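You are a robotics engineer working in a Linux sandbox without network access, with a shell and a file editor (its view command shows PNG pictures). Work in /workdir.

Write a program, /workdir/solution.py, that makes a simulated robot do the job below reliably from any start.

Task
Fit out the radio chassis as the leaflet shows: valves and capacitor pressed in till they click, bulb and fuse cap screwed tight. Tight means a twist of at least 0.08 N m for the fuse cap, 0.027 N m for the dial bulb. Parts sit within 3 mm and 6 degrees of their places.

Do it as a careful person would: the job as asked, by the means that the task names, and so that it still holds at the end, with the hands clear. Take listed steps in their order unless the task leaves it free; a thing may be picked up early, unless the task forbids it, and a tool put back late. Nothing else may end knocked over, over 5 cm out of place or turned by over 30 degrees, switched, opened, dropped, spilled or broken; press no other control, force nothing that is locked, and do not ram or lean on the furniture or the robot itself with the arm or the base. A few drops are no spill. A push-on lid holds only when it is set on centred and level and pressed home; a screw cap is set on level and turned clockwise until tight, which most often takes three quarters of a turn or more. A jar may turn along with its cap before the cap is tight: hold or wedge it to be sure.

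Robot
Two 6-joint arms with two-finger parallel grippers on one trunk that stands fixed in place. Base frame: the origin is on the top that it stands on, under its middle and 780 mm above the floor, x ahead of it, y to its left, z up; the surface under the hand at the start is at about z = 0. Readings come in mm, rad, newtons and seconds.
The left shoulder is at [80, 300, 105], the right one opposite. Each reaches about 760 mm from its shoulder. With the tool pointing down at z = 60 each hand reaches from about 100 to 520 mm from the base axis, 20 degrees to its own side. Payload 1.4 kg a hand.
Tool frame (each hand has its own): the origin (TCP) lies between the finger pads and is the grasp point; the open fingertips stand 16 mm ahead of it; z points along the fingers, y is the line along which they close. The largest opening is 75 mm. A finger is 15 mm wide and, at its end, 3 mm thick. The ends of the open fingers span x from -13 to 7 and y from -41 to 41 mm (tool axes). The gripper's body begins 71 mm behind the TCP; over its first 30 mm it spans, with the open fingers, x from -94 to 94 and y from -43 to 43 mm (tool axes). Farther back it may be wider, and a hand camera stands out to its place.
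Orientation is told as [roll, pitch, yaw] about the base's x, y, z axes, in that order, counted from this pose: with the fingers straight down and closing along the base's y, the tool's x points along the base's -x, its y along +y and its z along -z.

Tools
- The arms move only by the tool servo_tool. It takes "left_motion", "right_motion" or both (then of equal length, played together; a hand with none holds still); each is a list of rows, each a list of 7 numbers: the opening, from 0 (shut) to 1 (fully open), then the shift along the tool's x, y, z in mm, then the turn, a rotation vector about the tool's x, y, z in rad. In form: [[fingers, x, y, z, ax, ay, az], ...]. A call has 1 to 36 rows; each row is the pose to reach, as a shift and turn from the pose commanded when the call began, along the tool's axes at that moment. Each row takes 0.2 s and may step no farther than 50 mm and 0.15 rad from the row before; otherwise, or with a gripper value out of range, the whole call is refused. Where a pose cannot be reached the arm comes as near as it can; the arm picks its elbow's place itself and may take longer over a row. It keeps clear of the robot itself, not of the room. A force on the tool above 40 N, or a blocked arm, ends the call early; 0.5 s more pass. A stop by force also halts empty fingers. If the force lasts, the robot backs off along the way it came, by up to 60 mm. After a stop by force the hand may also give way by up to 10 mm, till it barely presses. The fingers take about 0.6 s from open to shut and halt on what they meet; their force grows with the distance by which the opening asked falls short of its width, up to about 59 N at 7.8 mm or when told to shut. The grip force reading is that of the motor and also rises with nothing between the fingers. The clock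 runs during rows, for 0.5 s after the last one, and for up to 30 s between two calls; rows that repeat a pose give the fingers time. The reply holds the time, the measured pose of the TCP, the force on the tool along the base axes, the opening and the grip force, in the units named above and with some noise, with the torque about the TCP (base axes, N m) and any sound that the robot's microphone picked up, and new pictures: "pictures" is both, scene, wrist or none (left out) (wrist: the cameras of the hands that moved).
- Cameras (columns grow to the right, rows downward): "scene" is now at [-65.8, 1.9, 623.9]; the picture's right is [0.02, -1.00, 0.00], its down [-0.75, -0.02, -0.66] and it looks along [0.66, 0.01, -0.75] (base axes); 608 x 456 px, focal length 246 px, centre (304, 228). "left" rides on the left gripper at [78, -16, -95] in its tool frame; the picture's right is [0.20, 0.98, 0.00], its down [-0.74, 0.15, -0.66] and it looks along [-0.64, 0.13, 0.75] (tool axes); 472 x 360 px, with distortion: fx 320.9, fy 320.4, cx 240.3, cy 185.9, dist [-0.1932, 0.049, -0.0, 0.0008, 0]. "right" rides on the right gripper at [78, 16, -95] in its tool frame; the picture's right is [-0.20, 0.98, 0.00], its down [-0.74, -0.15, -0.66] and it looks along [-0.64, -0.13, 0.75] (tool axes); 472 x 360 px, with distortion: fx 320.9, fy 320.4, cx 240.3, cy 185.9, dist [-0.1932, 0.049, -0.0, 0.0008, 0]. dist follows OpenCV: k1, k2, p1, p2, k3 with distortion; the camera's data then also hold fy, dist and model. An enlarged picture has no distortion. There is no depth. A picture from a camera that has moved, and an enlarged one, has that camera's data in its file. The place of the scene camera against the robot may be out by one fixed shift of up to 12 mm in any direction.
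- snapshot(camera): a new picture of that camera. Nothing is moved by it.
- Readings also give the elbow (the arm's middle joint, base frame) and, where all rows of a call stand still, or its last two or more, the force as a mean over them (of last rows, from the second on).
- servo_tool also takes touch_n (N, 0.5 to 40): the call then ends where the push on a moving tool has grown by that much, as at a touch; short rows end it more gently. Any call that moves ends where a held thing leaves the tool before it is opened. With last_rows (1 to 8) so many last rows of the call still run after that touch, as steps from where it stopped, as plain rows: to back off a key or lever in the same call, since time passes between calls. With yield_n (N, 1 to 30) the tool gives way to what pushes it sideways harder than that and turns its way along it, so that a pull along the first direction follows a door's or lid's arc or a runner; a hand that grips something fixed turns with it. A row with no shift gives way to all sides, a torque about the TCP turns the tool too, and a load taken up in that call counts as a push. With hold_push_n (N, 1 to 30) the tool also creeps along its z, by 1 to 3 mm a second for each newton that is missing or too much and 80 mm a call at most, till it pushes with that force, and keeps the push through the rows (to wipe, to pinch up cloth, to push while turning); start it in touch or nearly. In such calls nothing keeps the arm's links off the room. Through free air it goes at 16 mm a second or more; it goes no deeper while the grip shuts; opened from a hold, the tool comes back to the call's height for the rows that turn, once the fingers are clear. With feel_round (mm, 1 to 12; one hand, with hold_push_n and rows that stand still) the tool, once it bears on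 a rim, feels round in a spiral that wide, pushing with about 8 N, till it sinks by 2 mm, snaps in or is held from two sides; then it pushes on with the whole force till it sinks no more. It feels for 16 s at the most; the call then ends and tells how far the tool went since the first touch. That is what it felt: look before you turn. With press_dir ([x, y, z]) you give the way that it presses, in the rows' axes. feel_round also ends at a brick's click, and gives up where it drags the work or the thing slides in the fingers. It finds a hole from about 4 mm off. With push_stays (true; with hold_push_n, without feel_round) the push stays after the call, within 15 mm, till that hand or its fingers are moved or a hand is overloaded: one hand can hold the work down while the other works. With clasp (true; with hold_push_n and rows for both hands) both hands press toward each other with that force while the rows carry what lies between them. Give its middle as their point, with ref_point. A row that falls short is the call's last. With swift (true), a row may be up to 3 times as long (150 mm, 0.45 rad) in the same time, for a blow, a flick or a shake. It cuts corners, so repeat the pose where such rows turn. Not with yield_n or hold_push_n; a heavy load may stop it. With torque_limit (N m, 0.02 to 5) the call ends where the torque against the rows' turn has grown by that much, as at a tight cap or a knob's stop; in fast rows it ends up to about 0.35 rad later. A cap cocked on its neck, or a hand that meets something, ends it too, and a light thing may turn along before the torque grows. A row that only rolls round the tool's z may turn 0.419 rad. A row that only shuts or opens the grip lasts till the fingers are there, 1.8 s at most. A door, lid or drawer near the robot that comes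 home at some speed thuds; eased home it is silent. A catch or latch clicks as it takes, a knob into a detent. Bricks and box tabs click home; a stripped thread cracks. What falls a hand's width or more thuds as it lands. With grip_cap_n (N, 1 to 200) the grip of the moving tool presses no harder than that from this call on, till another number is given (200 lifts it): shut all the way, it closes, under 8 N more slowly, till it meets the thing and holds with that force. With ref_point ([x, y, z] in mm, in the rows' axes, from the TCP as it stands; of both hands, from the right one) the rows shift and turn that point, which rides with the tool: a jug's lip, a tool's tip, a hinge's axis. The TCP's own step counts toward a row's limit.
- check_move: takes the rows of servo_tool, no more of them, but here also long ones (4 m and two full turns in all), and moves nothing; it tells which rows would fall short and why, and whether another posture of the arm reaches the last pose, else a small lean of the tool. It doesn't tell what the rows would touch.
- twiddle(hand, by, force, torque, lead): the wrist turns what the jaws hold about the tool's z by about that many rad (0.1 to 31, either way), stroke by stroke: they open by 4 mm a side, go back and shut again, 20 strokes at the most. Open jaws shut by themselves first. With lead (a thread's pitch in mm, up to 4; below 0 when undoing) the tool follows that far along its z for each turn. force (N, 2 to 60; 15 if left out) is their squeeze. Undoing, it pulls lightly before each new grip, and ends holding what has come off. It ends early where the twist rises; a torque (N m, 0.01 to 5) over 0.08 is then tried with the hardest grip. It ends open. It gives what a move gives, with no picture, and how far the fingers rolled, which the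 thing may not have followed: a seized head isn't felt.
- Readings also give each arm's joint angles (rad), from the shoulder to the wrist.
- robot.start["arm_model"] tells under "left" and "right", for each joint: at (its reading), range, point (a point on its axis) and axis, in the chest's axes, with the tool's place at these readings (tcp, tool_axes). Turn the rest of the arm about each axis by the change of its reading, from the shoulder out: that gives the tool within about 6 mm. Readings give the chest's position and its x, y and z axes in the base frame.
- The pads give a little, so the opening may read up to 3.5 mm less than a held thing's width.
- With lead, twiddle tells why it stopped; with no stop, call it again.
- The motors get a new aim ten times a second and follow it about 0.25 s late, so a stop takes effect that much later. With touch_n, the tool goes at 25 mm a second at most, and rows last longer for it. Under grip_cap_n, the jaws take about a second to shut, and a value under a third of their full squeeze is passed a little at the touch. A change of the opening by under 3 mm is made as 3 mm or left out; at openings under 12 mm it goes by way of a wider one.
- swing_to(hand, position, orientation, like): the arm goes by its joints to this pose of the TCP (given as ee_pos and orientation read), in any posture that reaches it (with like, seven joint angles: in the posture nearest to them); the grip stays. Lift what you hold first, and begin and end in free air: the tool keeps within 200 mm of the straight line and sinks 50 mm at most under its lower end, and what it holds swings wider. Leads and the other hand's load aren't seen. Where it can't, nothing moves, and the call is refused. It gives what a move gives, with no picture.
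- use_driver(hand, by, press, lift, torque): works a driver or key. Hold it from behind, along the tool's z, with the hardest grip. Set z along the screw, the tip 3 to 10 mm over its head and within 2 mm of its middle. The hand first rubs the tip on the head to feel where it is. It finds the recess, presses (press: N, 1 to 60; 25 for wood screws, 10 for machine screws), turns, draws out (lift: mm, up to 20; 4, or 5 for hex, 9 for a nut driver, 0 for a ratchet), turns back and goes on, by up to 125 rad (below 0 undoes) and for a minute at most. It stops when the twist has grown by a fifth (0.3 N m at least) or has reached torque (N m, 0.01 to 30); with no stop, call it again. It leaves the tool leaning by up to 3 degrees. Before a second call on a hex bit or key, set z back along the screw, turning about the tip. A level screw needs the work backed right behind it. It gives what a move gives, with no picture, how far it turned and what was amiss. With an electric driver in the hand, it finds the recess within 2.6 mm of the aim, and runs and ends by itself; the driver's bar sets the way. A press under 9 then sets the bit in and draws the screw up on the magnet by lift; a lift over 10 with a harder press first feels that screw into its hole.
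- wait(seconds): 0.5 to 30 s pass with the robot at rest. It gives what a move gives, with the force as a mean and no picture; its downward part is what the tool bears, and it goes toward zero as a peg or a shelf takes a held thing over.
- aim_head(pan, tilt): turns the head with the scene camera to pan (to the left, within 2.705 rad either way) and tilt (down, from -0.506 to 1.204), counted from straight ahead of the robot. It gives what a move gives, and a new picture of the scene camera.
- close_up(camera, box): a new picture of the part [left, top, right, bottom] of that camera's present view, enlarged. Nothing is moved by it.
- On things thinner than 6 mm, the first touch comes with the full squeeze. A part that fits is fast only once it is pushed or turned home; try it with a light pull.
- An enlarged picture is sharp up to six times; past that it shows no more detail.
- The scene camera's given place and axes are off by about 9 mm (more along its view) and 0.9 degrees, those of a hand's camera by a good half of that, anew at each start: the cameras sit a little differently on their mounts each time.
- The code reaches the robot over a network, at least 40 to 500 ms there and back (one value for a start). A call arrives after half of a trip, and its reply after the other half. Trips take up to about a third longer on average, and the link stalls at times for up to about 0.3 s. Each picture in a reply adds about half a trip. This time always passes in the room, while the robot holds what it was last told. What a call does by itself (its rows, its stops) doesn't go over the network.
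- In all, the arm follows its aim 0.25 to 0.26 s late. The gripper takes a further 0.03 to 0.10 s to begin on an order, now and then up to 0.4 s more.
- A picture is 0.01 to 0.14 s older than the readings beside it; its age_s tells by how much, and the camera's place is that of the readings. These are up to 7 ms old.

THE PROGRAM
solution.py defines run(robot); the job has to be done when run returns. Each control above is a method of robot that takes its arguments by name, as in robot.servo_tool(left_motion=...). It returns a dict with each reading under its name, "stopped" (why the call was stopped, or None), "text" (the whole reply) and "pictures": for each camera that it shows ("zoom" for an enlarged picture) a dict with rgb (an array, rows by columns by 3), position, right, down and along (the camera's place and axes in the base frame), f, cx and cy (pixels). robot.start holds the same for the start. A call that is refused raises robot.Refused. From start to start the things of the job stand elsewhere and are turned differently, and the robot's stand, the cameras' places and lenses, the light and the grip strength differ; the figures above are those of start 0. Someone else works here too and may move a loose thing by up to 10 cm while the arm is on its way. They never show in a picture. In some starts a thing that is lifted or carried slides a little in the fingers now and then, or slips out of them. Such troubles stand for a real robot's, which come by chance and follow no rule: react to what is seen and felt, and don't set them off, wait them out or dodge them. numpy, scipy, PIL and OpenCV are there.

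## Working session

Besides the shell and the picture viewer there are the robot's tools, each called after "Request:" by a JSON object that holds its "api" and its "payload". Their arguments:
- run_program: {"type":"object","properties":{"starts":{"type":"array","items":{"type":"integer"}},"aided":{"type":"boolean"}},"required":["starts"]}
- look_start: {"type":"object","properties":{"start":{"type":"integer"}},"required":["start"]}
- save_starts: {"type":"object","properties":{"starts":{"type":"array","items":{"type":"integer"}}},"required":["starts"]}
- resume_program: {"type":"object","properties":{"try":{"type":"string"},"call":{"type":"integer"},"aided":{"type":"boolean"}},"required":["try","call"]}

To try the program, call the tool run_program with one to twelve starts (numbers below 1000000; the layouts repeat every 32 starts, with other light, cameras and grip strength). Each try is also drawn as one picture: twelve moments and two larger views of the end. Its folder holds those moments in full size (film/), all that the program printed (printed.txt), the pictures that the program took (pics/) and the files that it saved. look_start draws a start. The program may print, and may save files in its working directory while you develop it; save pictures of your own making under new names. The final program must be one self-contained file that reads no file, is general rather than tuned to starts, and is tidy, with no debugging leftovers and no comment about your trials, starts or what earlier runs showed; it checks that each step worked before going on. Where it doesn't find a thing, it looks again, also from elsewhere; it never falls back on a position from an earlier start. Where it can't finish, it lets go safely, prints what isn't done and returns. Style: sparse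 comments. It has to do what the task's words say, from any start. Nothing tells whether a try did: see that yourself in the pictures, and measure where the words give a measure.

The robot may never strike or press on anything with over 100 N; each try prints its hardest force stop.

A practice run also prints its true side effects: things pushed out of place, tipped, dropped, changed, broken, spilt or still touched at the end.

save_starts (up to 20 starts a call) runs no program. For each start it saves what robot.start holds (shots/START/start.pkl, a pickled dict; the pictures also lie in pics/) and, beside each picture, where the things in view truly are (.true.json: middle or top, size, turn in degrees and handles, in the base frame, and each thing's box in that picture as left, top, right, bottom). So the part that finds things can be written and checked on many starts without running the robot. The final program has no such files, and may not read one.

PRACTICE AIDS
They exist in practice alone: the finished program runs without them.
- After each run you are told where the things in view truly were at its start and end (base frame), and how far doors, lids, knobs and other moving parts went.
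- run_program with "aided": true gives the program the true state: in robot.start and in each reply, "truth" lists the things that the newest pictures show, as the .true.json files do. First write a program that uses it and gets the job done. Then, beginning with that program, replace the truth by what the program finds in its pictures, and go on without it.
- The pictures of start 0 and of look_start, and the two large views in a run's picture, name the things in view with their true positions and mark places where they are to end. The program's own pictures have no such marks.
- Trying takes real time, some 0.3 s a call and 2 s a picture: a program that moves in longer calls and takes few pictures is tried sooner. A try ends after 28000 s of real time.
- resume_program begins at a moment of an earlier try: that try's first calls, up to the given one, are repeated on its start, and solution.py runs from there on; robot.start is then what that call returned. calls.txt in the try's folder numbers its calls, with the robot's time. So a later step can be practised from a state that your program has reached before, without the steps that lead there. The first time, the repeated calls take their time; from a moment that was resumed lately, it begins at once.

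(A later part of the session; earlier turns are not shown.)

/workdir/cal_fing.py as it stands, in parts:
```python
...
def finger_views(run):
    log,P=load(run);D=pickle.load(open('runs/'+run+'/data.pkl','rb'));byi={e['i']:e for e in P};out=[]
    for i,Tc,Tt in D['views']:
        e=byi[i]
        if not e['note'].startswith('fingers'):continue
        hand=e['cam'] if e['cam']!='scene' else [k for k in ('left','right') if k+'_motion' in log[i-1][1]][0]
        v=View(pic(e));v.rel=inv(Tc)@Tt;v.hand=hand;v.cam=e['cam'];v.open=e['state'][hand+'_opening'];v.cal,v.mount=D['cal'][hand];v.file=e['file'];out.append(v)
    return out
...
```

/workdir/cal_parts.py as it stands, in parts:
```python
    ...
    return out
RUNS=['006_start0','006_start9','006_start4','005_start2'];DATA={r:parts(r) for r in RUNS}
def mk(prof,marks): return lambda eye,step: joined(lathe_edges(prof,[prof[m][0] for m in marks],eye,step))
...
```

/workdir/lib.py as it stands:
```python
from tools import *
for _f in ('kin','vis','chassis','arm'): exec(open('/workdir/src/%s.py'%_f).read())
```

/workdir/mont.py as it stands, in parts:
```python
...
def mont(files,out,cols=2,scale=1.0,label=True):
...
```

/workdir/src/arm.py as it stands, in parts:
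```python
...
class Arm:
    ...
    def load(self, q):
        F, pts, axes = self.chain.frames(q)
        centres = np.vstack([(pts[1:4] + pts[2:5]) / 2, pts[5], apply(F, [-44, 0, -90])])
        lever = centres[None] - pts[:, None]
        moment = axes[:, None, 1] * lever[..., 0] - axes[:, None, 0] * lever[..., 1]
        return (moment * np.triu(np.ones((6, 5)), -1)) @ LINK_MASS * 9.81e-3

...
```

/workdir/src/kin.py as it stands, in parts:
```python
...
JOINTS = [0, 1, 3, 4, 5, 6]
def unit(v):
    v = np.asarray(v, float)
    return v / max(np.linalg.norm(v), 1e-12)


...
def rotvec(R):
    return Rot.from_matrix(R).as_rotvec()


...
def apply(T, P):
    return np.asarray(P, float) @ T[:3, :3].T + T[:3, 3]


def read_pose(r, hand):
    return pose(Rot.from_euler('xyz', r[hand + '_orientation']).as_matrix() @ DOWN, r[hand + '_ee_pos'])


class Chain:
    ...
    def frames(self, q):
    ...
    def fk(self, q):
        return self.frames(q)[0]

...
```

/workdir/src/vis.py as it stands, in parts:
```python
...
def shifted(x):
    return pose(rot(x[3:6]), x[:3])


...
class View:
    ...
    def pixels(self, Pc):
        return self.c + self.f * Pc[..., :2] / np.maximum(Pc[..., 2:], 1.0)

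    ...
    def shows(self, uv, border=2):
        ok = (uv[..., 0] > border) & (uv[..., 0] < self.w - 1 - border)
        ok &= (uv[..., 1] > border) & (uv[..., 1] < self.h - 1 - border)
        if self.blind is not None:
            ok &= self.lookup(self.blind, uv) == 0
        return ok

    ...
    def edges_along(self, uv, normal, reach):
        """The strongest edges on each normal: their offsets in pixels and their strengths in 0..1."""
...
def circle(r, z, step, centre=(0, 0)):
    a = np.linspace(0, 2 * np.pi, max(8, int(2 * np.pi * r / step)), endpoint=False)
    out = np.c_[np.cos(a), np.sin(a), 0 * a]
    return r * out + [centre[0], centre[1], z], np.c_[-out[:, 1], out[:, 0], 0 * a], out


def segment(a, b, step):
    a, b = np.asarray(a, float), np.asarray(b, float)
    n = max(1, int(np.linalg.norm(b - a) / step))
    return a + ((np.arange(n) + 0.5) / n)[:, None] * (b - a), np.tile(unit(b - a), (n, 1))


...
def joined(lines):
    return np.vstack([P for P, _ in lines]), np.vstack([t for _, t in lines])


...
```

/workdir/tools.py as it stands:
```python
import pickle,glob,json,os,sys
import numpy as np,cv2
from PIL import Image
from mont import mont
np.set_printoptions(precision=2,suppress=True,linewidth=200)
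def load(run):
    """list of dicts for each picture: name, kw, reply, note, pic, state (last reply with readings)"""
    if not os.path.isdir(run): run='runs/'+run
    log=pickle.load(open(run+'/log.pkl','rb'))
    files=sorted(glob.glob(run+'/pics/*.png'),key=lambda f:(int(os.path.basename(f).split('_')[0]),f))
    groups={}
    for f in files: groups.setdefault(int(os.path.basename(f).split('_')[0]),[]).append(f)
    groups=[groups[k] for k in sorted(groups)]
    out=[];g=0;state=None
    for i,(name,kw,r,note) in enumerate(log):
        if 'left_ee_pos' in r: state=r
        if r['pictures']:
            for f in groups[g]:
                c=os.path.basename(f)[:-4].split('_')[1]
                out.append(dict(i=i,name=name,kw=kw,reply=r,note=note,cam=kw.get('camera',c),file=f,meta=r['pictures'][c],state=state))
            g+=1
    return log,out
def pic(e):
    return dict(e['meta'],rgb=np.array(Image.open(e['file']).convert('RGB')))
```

View /workdir/tmp/a.png

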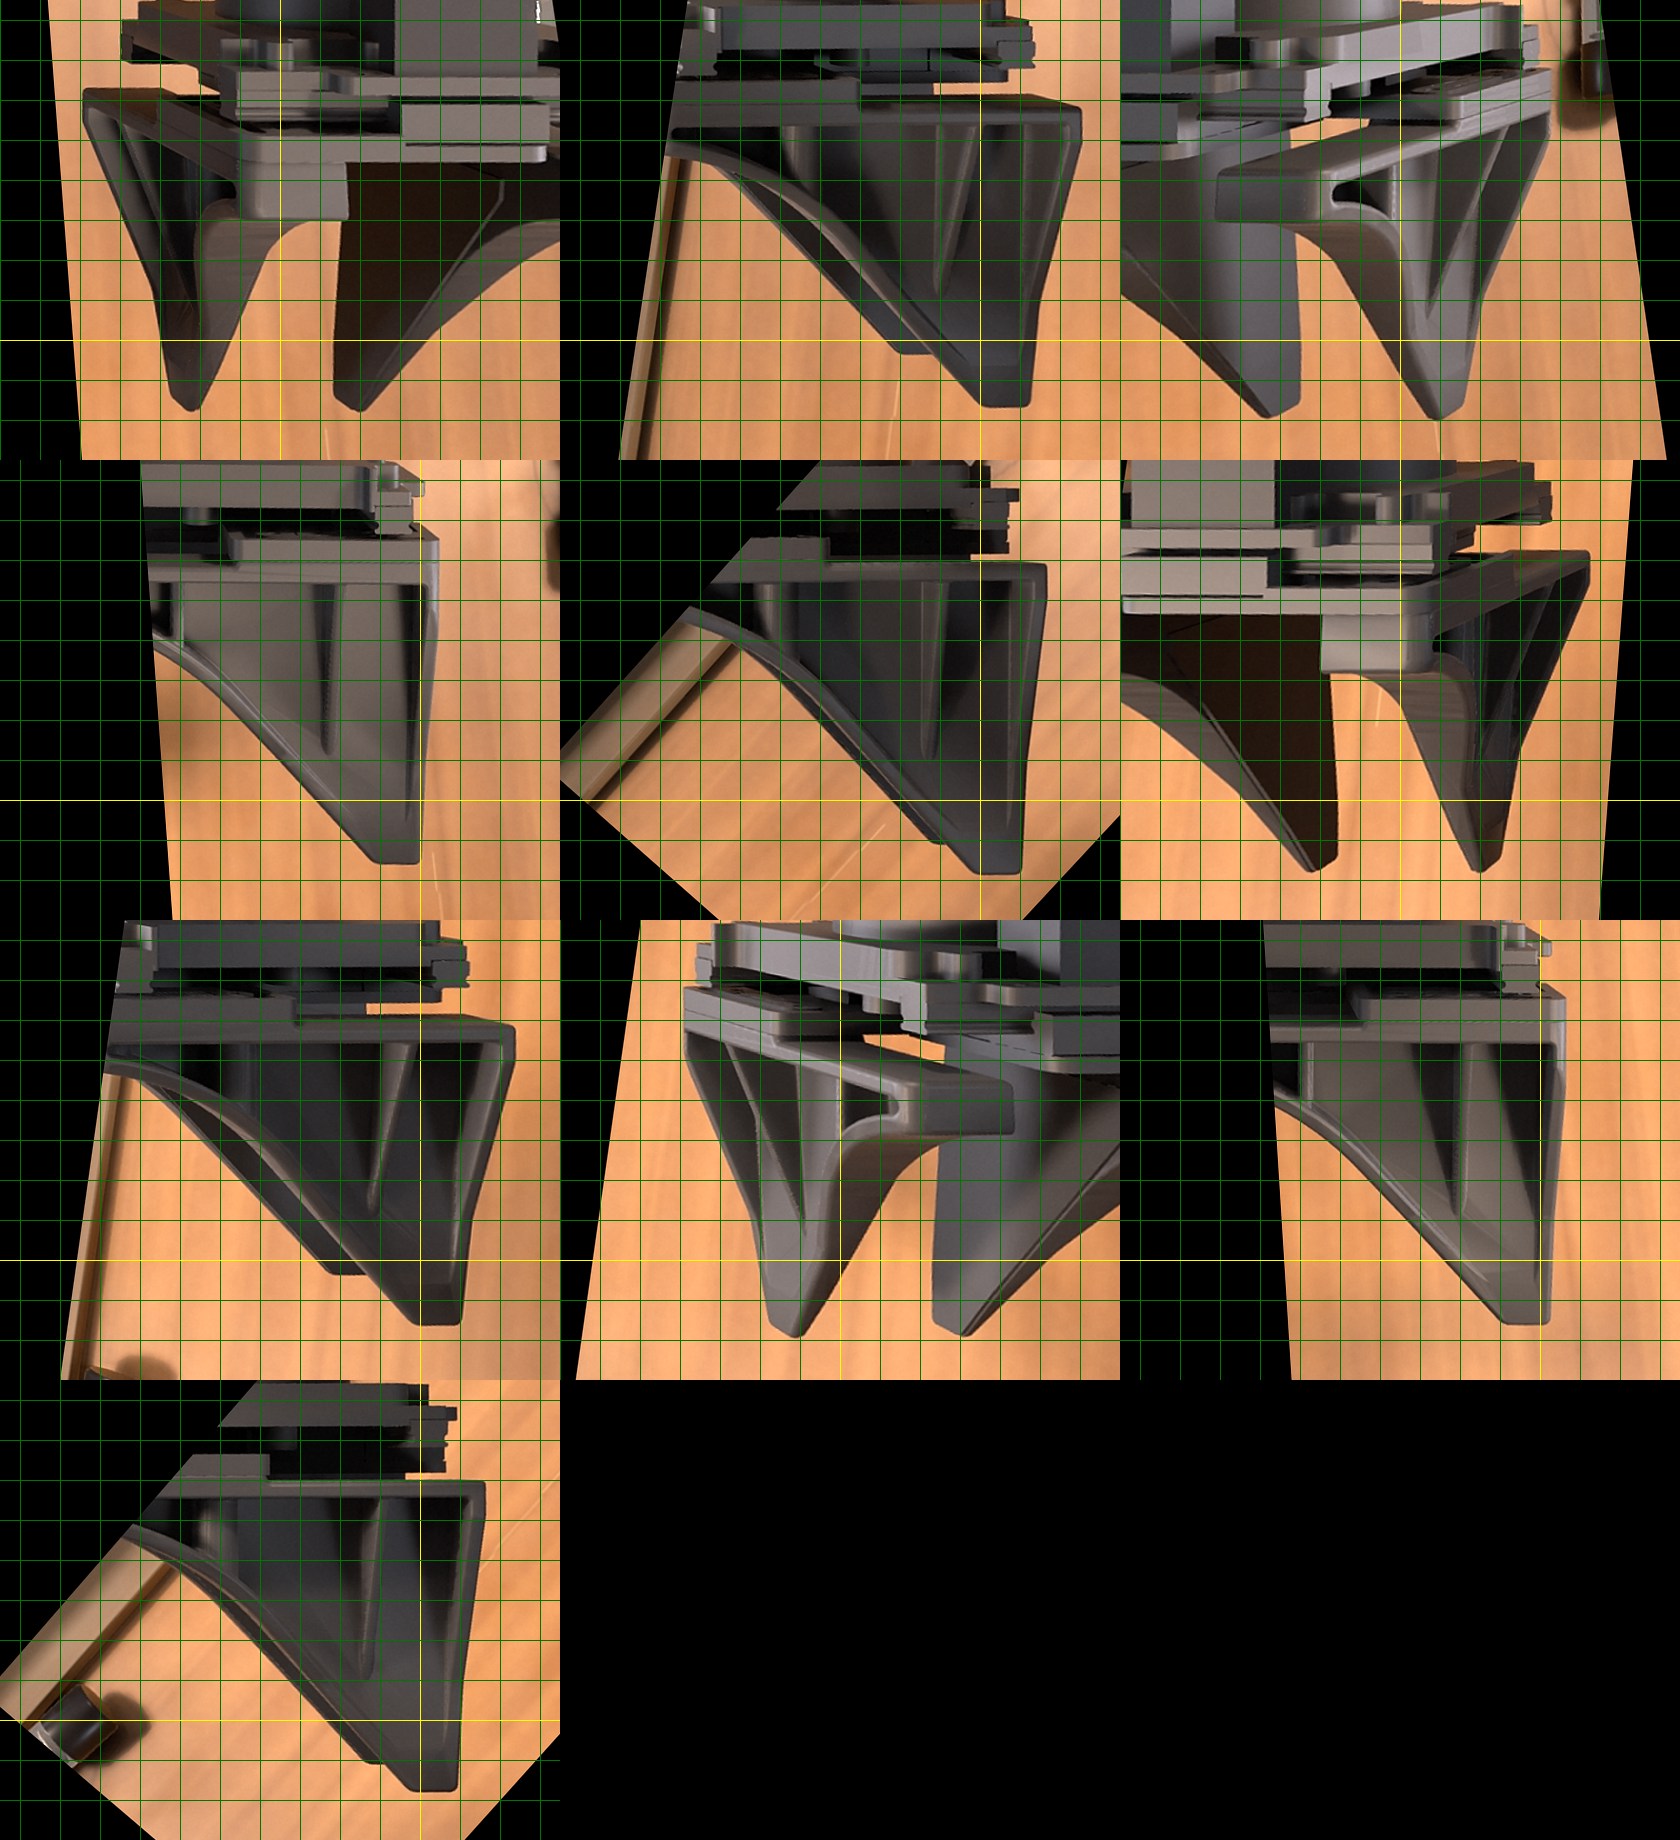

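```bash
cd /workdir && cat > cal_fing2.py <<'E'
from cal_fing import *
from scipy.optimize import least_squares
# vertices of one finger (x, outward y, z)
V0=np.array([[-52,1,-32],[-5.5,0,15.5],[5.5,0,16],[5.5,3,15.5],[7,8,-10],[10,30,-52]],float)
def lines(V,opening,step=1.5):
    out=[];ids=[]
    for s in (1,-1):
        W=(V+[0,opening/2,0])*[1,s,1]
        for k,(a,b) in enumerate(zip(W,W[1:])):
            out.append(segment(a,b,step))
    return joined(out)
if __name__=='__main__':
    ims=[]
    for run in ('006_start0','006_start9'):
      for v in [v for v in finger_views(run) if v.cam!='scene'][1::2][0::3]:
        P,_=lines(V0,v.open);im=cv2.resize(np.clip(v.rgb*1.8,0,255).astype(np.uint8),None,fx=1.3,fy=1.3)
        for u in v.pixels(apply(v.rel,P)): cv2.circle(im,tuple(np.round((u+.5)*1.3-.5).astype(int)),1,(0,255,0),-1)
        ims.append(im)
    mont(ims,'tmp/a.png',3,1)
E
python3 cal_fing2.py
```

```text
(no output)
```

View /workdir/tmp/a.png

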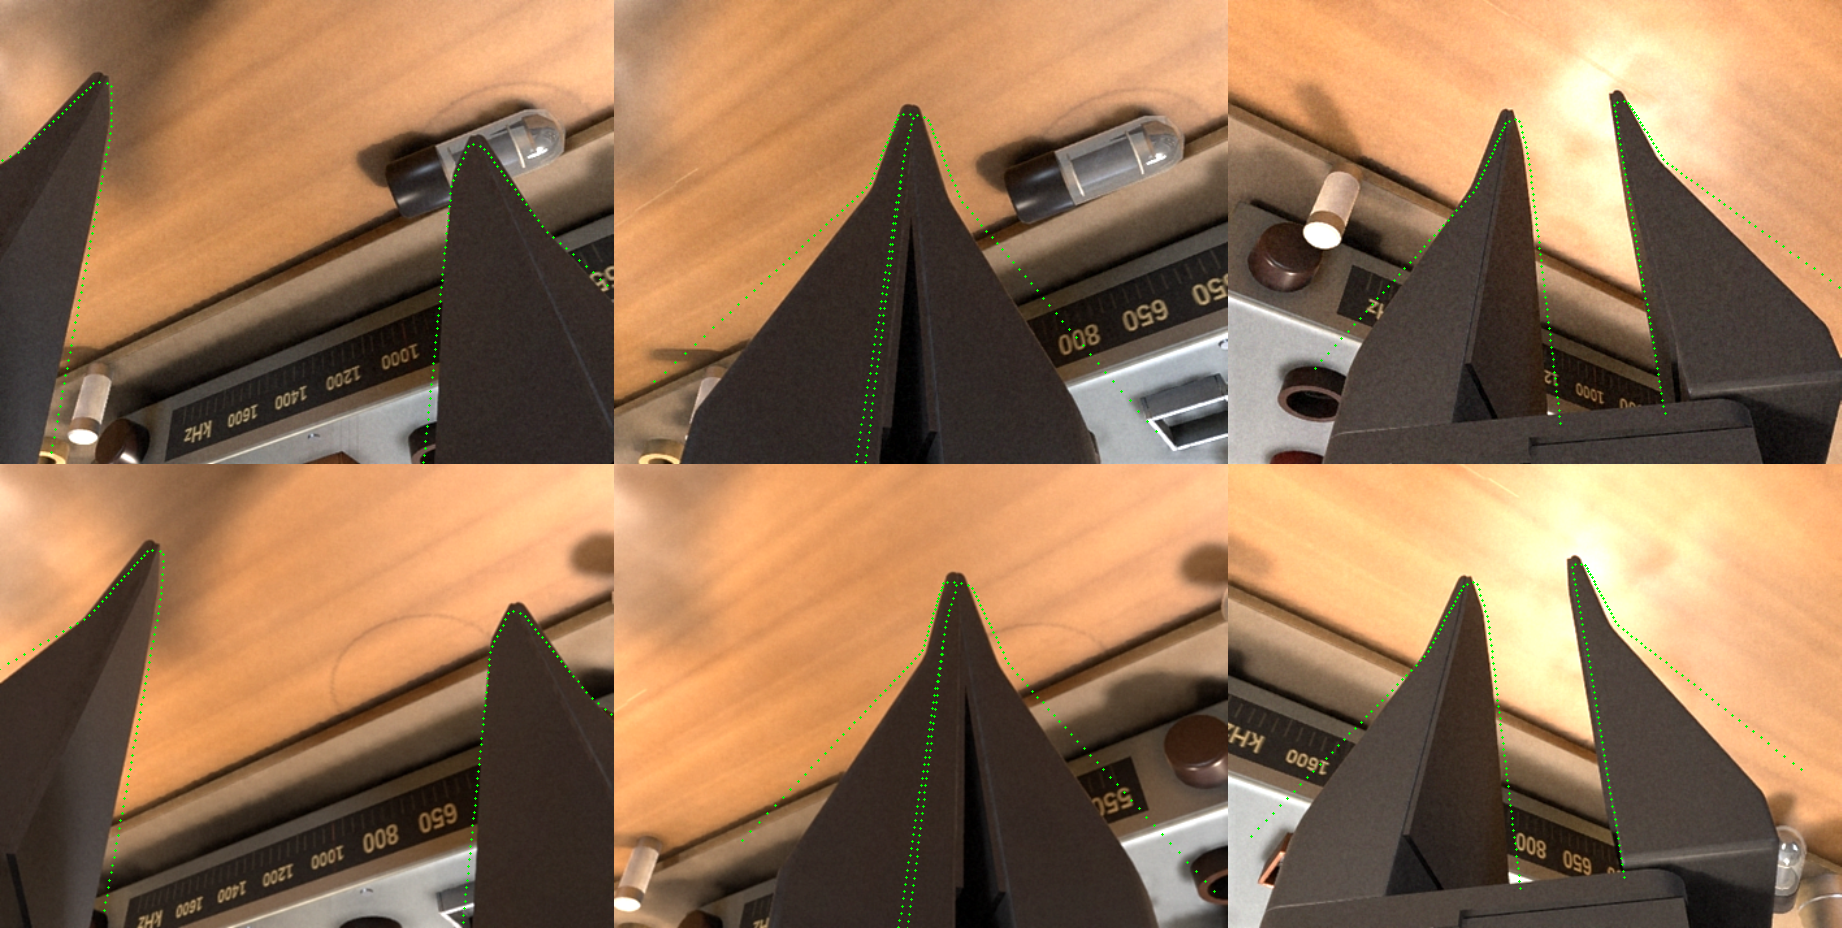

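```bash
cd /workdir && cat > cal_fing3.py <<'E'
from cal_fing import *
V0=np.array([[-42,2.5,-23],[-5,0.3,15],[6.5,0,16.5],[6.5,2,16.5],[7.5,7,-10],[11,21,-50]],float)
def pts(V,opening):
    Ps=[];Ts=[]
    for s in (1,-1):
        W=(V+[0,opening/2,0])*[1,s,1]
        for (a,b),n in zip(zip(W,W[1:]),(16,6,3,14,16)):
            t=(np.arange(n)+.8)/(n+.6);Ps.append(a+t[:,None]*(b-a));Ts.append(np.tile(unit(b-a),(n,1)))
    return np.vstack(Ps),np.vstack(Ts)
G=[]
for run in ('006_start0','006_start9','006_start4'):
    vs=[v for v in finger_views(run) if v.cam!='scene' and v.open>40]
    for h in ('left','right'):G.append([v for v in vs if v.hand==h])
x=np.r_[V0.ravel(),np.zeros(6*len(G))]
sig=np.r_[np.tile([3,2,3],6),np.tile([1.5]*3+[.005]*3,len(G))].astype(float);x0=x.copy()
sig[2]=sig[17]=.05
def proj(x,k,v):
    P,t=pts(x[:18].reshape(6,3),v.open);T=np.mean([w.rel for w in G[k]],0)@shifted(x[18+6*k:24+6*k])
    return v.pixels(apply(T,P)),v.pixels(apply(T,P+.1*t))
for width in (2,2,1.5,1.5,1,1,.7,.5,.4,.3,.3):
    obs=[]
    for k,g in enumerate(G):
        for v in g:
            uv,u2=proj(x,k,v);d=u2-uv;n=d[:,::-1]*[1,-1]/np.linalg.norm(d,axis=1)[:,None];ok=v.shows(uv,3);sc=v.f/130
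            at,pw=v.edges_along(uv,n,max(2.5,2.5*width*sc));s=max(.8,width*sc);w=pw*np.exp(-.5*(at/s)**2)*ok[:,None];tot=w.sum(1)
            obs.append((k,v,uv,n,(w*at).sum(1)/(tot+1e-9),np.sqrt(tot/(tot+.25))/s/2))
    def res(x): return np.concatenate([w*(((proj(x,k,v)[0]-uv)*n).sum(1)-a) for k,v,uv,n,a,w in obs]+[(x-x0)/sig])
    r=res(x);J=np.array([(res(x+1e-4*e)-r)/1e-4 for e in np.eye(len(x))]).T;x=x-np.linalg.lstsq(J,r,rcond=None)[0]
print(x[:18].reshape(6,3));print(x[18:].reshape(-1,6)*[1,1,1,57,57,57])
print('rms px',np.sqrt(np.mean(np.concatenate([a[w>.3] for *_,a,w in obs])**2)))
ims=[]
for k,g in enumerate(G):
    v=g[1+2*(k%2)];im=cv2.resize(np.clip(v.rgb*1.8,0,255).astype(np.uint8),None,fx=1.3,fy=1.3)
    for u in proj(x,k,v)[0]: cv2.circle(im,tuple(np.round((u+.5)*1.3-.5).astype(int)),1,(0,255,0),-1)
    ims.append(im)
mont(ims,'tmp/a.png',3,1)
E
OMP_NUM_THREADS=1 python3 cal_fing3.py
```

```text
[[-39.01   1.41 -23.  ]
 [ -5.01  -0.18  15.36]
 [  6.48   0.28  17.5 ]
 [  7.66   2.6   17.02]
 [  8.     7.37 -10.52]
 [  8.09  23.78 -50.  ]]
[[ 0.01 -0.53 -0.52  0.13 -0.05 -0.23]
 [ 0.12 -1.03  0.46  0.03  0.02  0.02]
 [-0.09 -0.93 -0.74  0.    0.08 -0.24]
 [-0.19 -0.89 -0.45 -0.02 -0.02 -0.24]
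 [ 0.39  0.2   1.29  0.08  0.07  0.01]
 [ 0.18 -0.06  0.27 -0.   -0.1   0.52]]
rms px 0.37027297433032846
```

View /workdir/tmp/a.png

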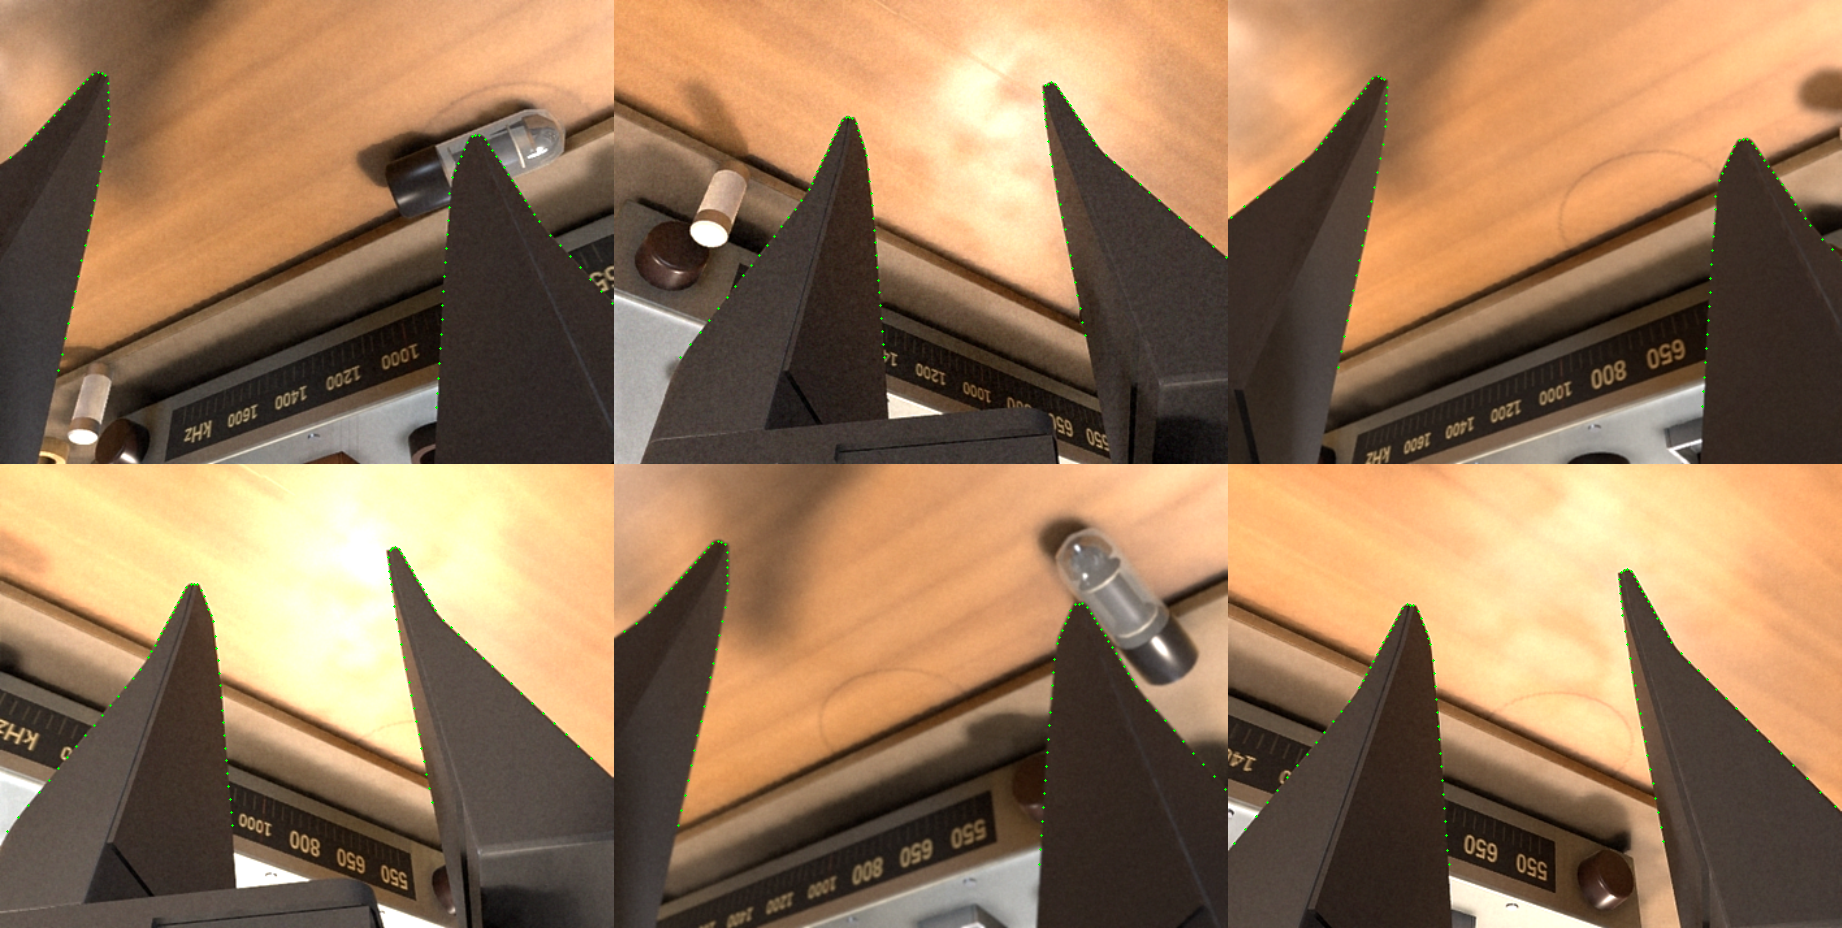

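```bash
cd /workdir
python3 - <<'E'
import json,glob,collections
D=collections.defaultdict(list)
for s in range(16):
    th={}
    for f in glob.glob('shots/%d/pics/*.true.json'%s):
        j=json.load(open(f));j=j if isinstance(j,list) else j.get('things',j)
        for o in j: th[(o['name'],tuple(o['centre']))]=o
    cy=[o['centre'][1] for o in th.values() if o['name']=='radio chassis'][0]
    for o in th.values(): D[o['name']].append((s,o['centre'][0],round(o['centre'][1]-cy),o['centre'][2],o.get('tilt',0)))
for n,l in D.items():
    print(n,len(l),' '.join('%d:(%d,%d,%d)t%d'%x for x in l[:(16 if 'small' not in n and 'can' not in n else 44)]) if any(w in n for w in ('valve','fuse','bulb','capac','coil','screening')) else '')
E
```

```text
radio chassis 16 
screening can 45 0:(390,215,44)t0 0:(236,229,16)t90 0:(359,-203,44)t0 1:(390,215,44)t0 1:(366,325,44)t0 1:(375,-199,44)t0 2:(390,215,44)t0 2:(455,410,17)t90 2:(362,-218,44)t0 3:(390,215,44)t0 3:(368,-219,44)t0 4:(390,215,44)t0 4:(426,371,44)t0 4:(360,-210,44)t0 5:(390,215,44)t0 5:(393,408,35)t0 5:(390,-215,44)t0 6:(390,215,44)t0 6:(439,372,44)t0 6:(390,-215,44)t0 7:(374,217,44)t0 7:(350,-215,44)t0 8:(390,215,44)t0 8:(254,246,35)t0 8:(360,-211,44)t0 9:(366,201,44)t0 9:(292,242,44)t0 9:(402,-198,44)t0 10:(390,215,44)t0 10:(365,459,35)t0 10:(352,-198,44)t0 11:(402,204,44)t0 11:(541,297,16)t90 11:(370,-216,44)t0 12:(369,197,44)t0 12:(390,-215,44)t0 13:(390,201,44)t0 13:(379,296,44)t0 13:(390,-215,44)t0 14:(390,215,44)t0 14:(252,258,35)t0 14:(390,-215,44)t0 15:(390,215,44)t0 15:(428,308,44)t0
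copper coil 13 0:(283,-254,37)t0 1:(405,-333,37)t0 3:(422,-308,37)t0 4:(218,-297,28)t0 5:(427,-286,37)t0 6:(486,-302,37)t0 7:(462,-406,28)t0 8:(485,-333,37)t0 9:(556,-288,13)t90 10:(286,-273,37)t0 12:(559,-294,13)t90 13:(221,-224,13)t90 14:(504,-303,37)t0
fuse cartridge 16 0:(276,-130,27)t0 1:(255,-156,6)t90 2:(315,-215,27)t0 3:(276,-186,27)t0 4:(297,-209,27)t0 5:(257,-185,6)t90 6:(315,-215,27)t0 7:(292,-198,27)t0 8:(291,-216,27)t0 9:(260,-139,18)t0 10:(308,-190,27)t0 11:(315,-215,27)t0 12:(285,-200,27)t0 13:(322,-194,27)t0 14:(315,-215,27)t0 15:(315,-215,27)t0
small valve 47 0:(259,79,11)t91 0:(469,360,20)t91 0:(496,294,20)t91 1:(307,196,20)t91 1:(291,321,20)t91 1:(377,408,11)t91 2:(220,142,11)t91 2:(327,408,11)t91 2:(368,412,11)t91 3:(254,173,16)t80 3:(574,242,11)t91 3:(448,299,20)t91 4:(253,195,15)t103 4:(257,332,16)t79 4:(281,424,11)t91 5:(229,41,11)t91 5:(444,331,20)t91 5:(278,247,20)t91 6:(258,154,16)t79 6:(352,412,11)t91 6:(228,368,11)t91 7:(246,116,11)t91 7:(327,400,11)t91 7:(487,432,11)t91 8:(258,98,15)t104 8:(238,345,11)t91 8:(311,370,19)t90 9:(279,187,20)t92 9:(226,386,11)t91 9:(257,323,11)t91 10:(311,193,20)t91 10:(479,363,20)t91 10:(455,322,20)t91 11:(207,176,11)t91 11:(293,445,11)t91 11:(262,311,16)t107 12:(165,2,11)t91 12:(436,448,11)t91 12:(311,302,20)t91 13:(258,112,16)t105 13:(249,269,15)t101 14:(258,119,16)t79 14:(318,453,11)t91 14:(319,262,20)t91
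large valve 16 0:(465,215,55)t0 1:(465,215,55)t0 2:(465,215,55)t0 3:(465,215,55)t0 4:(463,195,28)t87 5:(465,215,55)t0 6:(465,215,55)t0 7:(465,215,55)t0 8:(465,215,55)t0 9:(465,215,55)t0 10:(465,215,55)t0 11:(465,215,55)t0 12:(465,215,55)t0 13:(465,215,55)t0 14:(465,215,55)t0 15:(465,215,55)t0
red valve 16 0:(465,-215,49)t0 1:(465,-215,49)t0 2:(452,-211,25)t87 3:(451,-197,24)t87 4:(465,-215,49)t0 5:(465,-215,49)t0 6:(447,-198,24)t87 7:(412,-214,24)t87 8:(465,-215,49)t0 9:(465,-215,49)t0 10:(460,-197,24)t87 11:(465,-215,49)t0 12:(465,-215,49)t0 13:(465,-215,49)t0 14:(465,-215,49)t0 15:(465,-215,49)t0
blue capacitor 15 0:(397,-446,15)t90 1:(478,-363,24)t90 2:(477,-350,24)t90 3:(425,-364,24)t90 4:(475,-296,24)t90 5:(339,-235,24)t90 6:(490,-250,24)t90 7:(499,-323,24)t90 8:(449,-412,15)t90 9:(416,-274,24)t90 10:(399,-368,24)t90 11:(432,-296,24)t90 12:(366,-287,24)t90 13:(427,-389,21)t102 15:(456,-366,24)t90
fuse cap 13 0:(375,-325,24)t0 1:(347,-346,24)t0 2:(351,-373,24)t0 3:(352,-329,24)t0 5:(295,-346,24)t0 6:(356,-370,24)t0 7:(353,-345,24)t0 8:(290,-350,24)t0 9:(306,-404,13)t89 11:(342,-405,13)t89 12:(383,-336,24)t0 13:(333,-404,15)t0 14:(387,-354,24)t0
dial bulb 13 0:(416,-230,17)t90 1:(451,-307,17)t90 3:(504,-330,17)t90 5:(529,-261,8)t90 6:(468,-366,17)t90 7:(262,-402,8)t90 9:(450,-351,17)t90 10:(437,-325,17)t90 11:(242,-317,8)t90 12:(477,-342,17)t90 13:(274,-301,17)t90 14:(236,-303,8)t90 15:(346,-259,17)t90
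rechargeable battery 10 
number wheel 8 
silver coil 14 1:(458,325,37)t0 2:(402,316,37)t0 3:(405,337,37)t0 4:(372,404,28)t0 5:(220,344,28)t0 6:(390,421,13)t90 7:(548,325,13)t90 8:(357,406,28)t0 9:(447,319,37)t0 10:(440,393,28)t0 11:(271,466,28)t0 13:(557,318,13)t90 14:(551,367,13)t90 15:(238,449,28)t0
radio board 7 
radio leaflet 6 
label embosser 1 
```

```bash
cd /workdir && python3 - <<'E'
from lib import *
s=pickle.load(open('shots/0/start.pkl','rb'))
np.set_printoptions(precision=4)
for h in ('left','right'):
    print(s['arm_model'][h])
    c=Chain(s,h);F,p,a=c.frames(np.zeros(6));print(F,p,a,c.lo,c.hi,sep='\n')
print(s.keys())
log,P=load('006_start0')
# command tracking: accumulate commanded pose and compare
for h in ('left',):
    C=read_pose(log[0][2],h);ch=Chain(s,h);k=0
    for name,kw,r,note in log[1:]:
        if name=='servo_tool' and h+'_motion' in kw:
            C=C@shifted(np.array(kw[h+'_motion'][-1][1:]));R=read_pose(r,h);k+=1
            if k<28:print(note,np.round(R[:3,3]-C[:3,3],1),np.round(np.degrees(rotvec(R[:3,:3]@C[:3,:3].T)),1),r[h+'_contact_force'],r[h+'_torque'],np.round(np.linalg.norm(ch.fk(np.array(r[h+'_joint angles'])[JOINTS])[:3,3]-R[:3,3]),1),r['time_s'])
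E
```

```text
{'at': [0.00471, 0.4283, 0.0, 1.32034, 1.38701, 1.56608, 0.0082], 'range': [[-2.58309, 3.01942], [-1.53589, 2.05949], [0.0, 0.0], [0.03491, 3.05433], [-1.53589, 1.53589], [0.03491, 3.10669], [-2.05949, 2.05949]], 'point': [[60.0, 300.0, -40.9], [80.0, 299.9, 0.0], [80.0, 299.9, 0.0], [189.7, 299.4, 240.2], [441.4, 298.2, 255.9], [481.3, 298.0, 182.1], [442.1, 298.0, 146.6]], 'axis': [[0.0, 0.0, -1.0], [0.0047, 1.0, 0.0], [0.0, 0.0, 0.0], [0.0047, 1.0, 0.0], [0.0047, 1.0, 0.0], [1.0, -0.0047, 0.0059], [-0.0059, 0.0047, 1.0]], 'slides': [False, False, False, False, False, False, False], 'tcp': [398.8, 297.3, 15.3], 'tool_axes': [[-1.0, -0.0036, -0.0059], [-0.0035, 1.0, -0.0047], [0.0059, -0.0047, -1.0]]}
[[  1.       0.0001  -0.      64.0706]
 [ -0.       0.0001  -1.     133.7665]
 [ -0.0001   1.       0.0001 688.2108]
 [  0.       0.       0.       1.    ]]
[[ 60.     300.1     64.2   ]
 [ 80.0002 300.0942 105.1   ]
 [ 80.0314 300.1098 369.1651]
 [ 20.0508 300.0922 614.1205]
 [-19.4104 300.0793 688.1563]
 [ 19.9983 264.8111 688.1367]]
[[ 0.  0. -1.]
 [-0.  1.  0.]
 [-0.  1. -0.]
 [-0.  1. -0.]
 [-1. -0.  0.]
 [ 0.  1. -0.]]
[-2.5831 -1.5359  0.0349 -1.5359  0.0349 -2.0595]
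[3.0194 2.0595 3.0543 1.5359 3.1067 2.0595]
{'at': [0.00349, 0.43232, 0.0, 1.27252, 1.43623, 1.56556, 0.00506], 'range': [[-2.58309, 3.01942], [-1.53589, 2.05949], [0.0, 0.0], [0.03491, 3.05433], [-1.53589, 1.53589], [0.03491, 3.10669], [-2.05949, 2.05949]], 'point': [[60.0, -300.0, -40.9], [80.0, -299.9, 0.0], [80.0, -299.9, 0.0], [190.6, -299.5, 239.7], [441.4, -298.6, 266.4], [481.0, -298.5, 192.4], [441.5, -298.5, 157.1]], 'axis': [[0.0, 0.0, 1.0], [-0.0036, 1.0, 0.0], [0.0, 0.0, 0.0], [-0.0036, 1.0, 0.0], [-0.0036, 1.0, 0.0], [-1.0, -0.0036, -0.0005], [0.0005, 0.0052, -1.0]], 'slides': [False, False, False, False, False, False, False], 'tcp': [397.6, -297.7, 26.1], 'tool_axes': [[-1.0, 0.0015, -0.0004], [0.0015, 1.0, 0.0052], [0.0005, 0.0052, -1.0]]}
[[   1.       -0.0001   -0.0001   63.9187]
 [   0.0001    0.        1.     -133.6534]
 [  -0.0001   -1.        0.      688.0812]
 [   0.        0.        0.        1.    ]]
[[  60.     -299.9      64.2   ]
 [  80.0002 -299.8698  105.1   ]
 [  79.9961 -299.868   369.086 ]
 [  20.0178 -299.8774  614.0696]
 [ -19.5436 -299.9243  688.0903]
 [  19.9699 -264.6395  688.1319]]
[[ 0.      0.      1.    ]
 [-0.0001  1.      0.    ]
 [-0.0001  1.     -0.    ]
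 [-0.0001  1.      0.    ]
 [ 1.      0.0001 -0.    ]
 [-0.0001  1.      0.    ]]
[-2.5831 -1.5359  0.0349 -1.5359  0.0349 -2.0595]
[3.0194 2.0595 3.0543 1.5359 3.1067 2.0595]
dict_keys(['stopped', 'text', 'time_s', 'left_ee_pos', 'left_orientation', 'left_contact_force', 'left_torque', 'left_opening', 'left_gripper_force', 'left_joint angles', 'left_elbow', 'right_ee_pos', 'right_orientation', 'right_contact_force', 'right_torque', 'right_opening', 'right_gripper_force', 'right_joint angles', 'right_elbow', 'chest position', 'chest axes', 'head pan, tilt', 'pictures', 'arm_model'])
 [-0.5 -0.6 -0.9] [-0.1  0.4 -0. ] [3.2, 1.4, 2.6] [-0.01, 0.08, -0.01] 0.3 1.9
 [1.1 0.2 0.4] [ 0.3 -0.  -0.2] [1.3, -0.7, 4.5] [0.0, -0.04, 0.03] 0.3 3.9
calib [-1.1 -0.3 -0.1] [ 0.  -0.  -0.2] [2.3, -1.5, 4.0] [0.05, 0.04, -0.06] 0.6 13.1
calib [-0.1 -0.1  0.5] [-0.2  0.1 -0.3] [0.9, -1.0, 1.6] [0.03, 0.05, -0.07] 0.7 16.3
calib [0.2 0.1 0.7] [0.2 0.  0.5] [1.9, -1.6, 2.0] [0.03, 0.03, 0.03] 0.7 20.2
calib [-1.   0.6 -0.7] [-0.1  0.5  0.2] [4.2, -3.5, 3.0] [-0.01, 0.08, -0.02] 0.2 22.5
calib [-0.9  0.6 -0.7] [ 0.3  0.1 -0.5] [-0.8, 1.2, -2.7] [0.03, 0.04, -0.03] 0.8 27.2
calib [-0.6  0.5 -0.7] [-0.   0.4  0.2] [3.7, -2.9, 2.5] [-0.01, 0.04, 0.05] 0.2 30.4
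calib [0.1 1.1 0.2] [ 0.1 -0.2  0.2] [0.0, -1.8, -3.5] [0.03, -0.06, -0.02] 0.2 34.2
fingers [-0.6  0.5 -0.1] [ 0.2  0.2 -0.1] [1.0, -0.7, 1.8] [0.05, 0.02, -0.02] 0.3 68.8
fingers [1.1 0.7 0.3] [ 0.2 -0.2 -0.1] [-1.7, 3.5, -2.5] [-0.01, -0.02, -0.03] 0.5 71.1
fingers [0.8 0.5 0.4] [ 0.2 -0.2 -0.1] [1.2, -0.8, 0.5] [0.0, 0.01, -0.05] 0.6 72.0
fingers [ 0.8  0.4 -0. ] [ 0.3 -0.1 -0.3] [2.2, -1.5, 2.5] [0.01, 0.0, -0.01] 0.3 73.9
fingers [ 0.8  0.4 -0.1] [ 0.3 -0.1 -0.3] [1.2, -2.1, 1.3] [0.03, -0.04, 0.0] 0.4 74.8
fingers [ 0.   1.1 -0.7] [ 0.2 -0.2 -0.3] [2.3, -3.2, 0.9] [0.04, -0.02, -0.03] 0.7 76.2
fingers [ 0.   1.1 -0.7] [ 0.2 -0.2 -0.3] [2.6, -2.9, 1.3] [0.01, 0.02, -0.07] 0.7 77.1
fingers [ 0.7  0.8 -0.6] [ 0.2 -0.2 -0.1] [-1.8, 3.0, -1.4] [0.0, -0.06, -0.03] 0.4 79.0
fingers [ 0.7  0.7 -0.6] [ 0.2 -0.2 -0.1] [-2.3, 2.8, -0.2] [0.0, -0.04, -0.01] 0.4 79.9
fingers_scene [ 0.6  1.  -1.2] [0.4 0.2 0.4] [1.3, -2.2, 2.5] [0.11, 0.03, 0.06] 0.4 84.1
fingers_scene [ 0.4  0.5 -1.7] [ 0.3 -0.2  0.2] [-1.1, 0.2, 0.3] [0.06, -0.04, 0.0] 0.3 86.8
fingers_scene [-1.5  0.1 -0.1] [-0.1  0.3 -0.2] [0.7, -2.1, 1.6] [0.05, 0.04, -0.06] 0.8 91.1
fingers_scene [ 0.2  0.2 -0.3] [0.2 0.4 0. ] [-0.7, -2.0, 0.6] [-0.04, 0.01, 0.03] 0.7 94.1
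fingers_scene [ 0.9 -0.8  0.5] [-0.2 -0.4  0.1] [-2.3, 0.5, 0.4] [-0.06, -0.06, 0.04] 0.4 97.5
fingers_scene [ 0.5  0.3 -1.6] [ 0.1 -0.8  0. ] [-4.1, 1.3, -1.9] [-0.04, -0.07, 0.05] 0.6 100.5
fingers_scene [-0.7 -1.2 -0.8] [-0.4  0.3 -0.1] [-0.6, -1.1, -1.4] [-0.05, -0.06, 0.03] 0.5 103.9
part0 [-0.7  0.1  0.5] [ 0.1 -0.3 -0.5] [-3.7, -0.3, -1.1] [0.05, 0.02, -0.06] 0.4 108.2
part0 [-0.1  0.  -0. ] [-0.1 -0.2  0.2] [-2.6, 1.7, -2.0] [-0.02, -0.02, 0.02] 0.7 111.7
```

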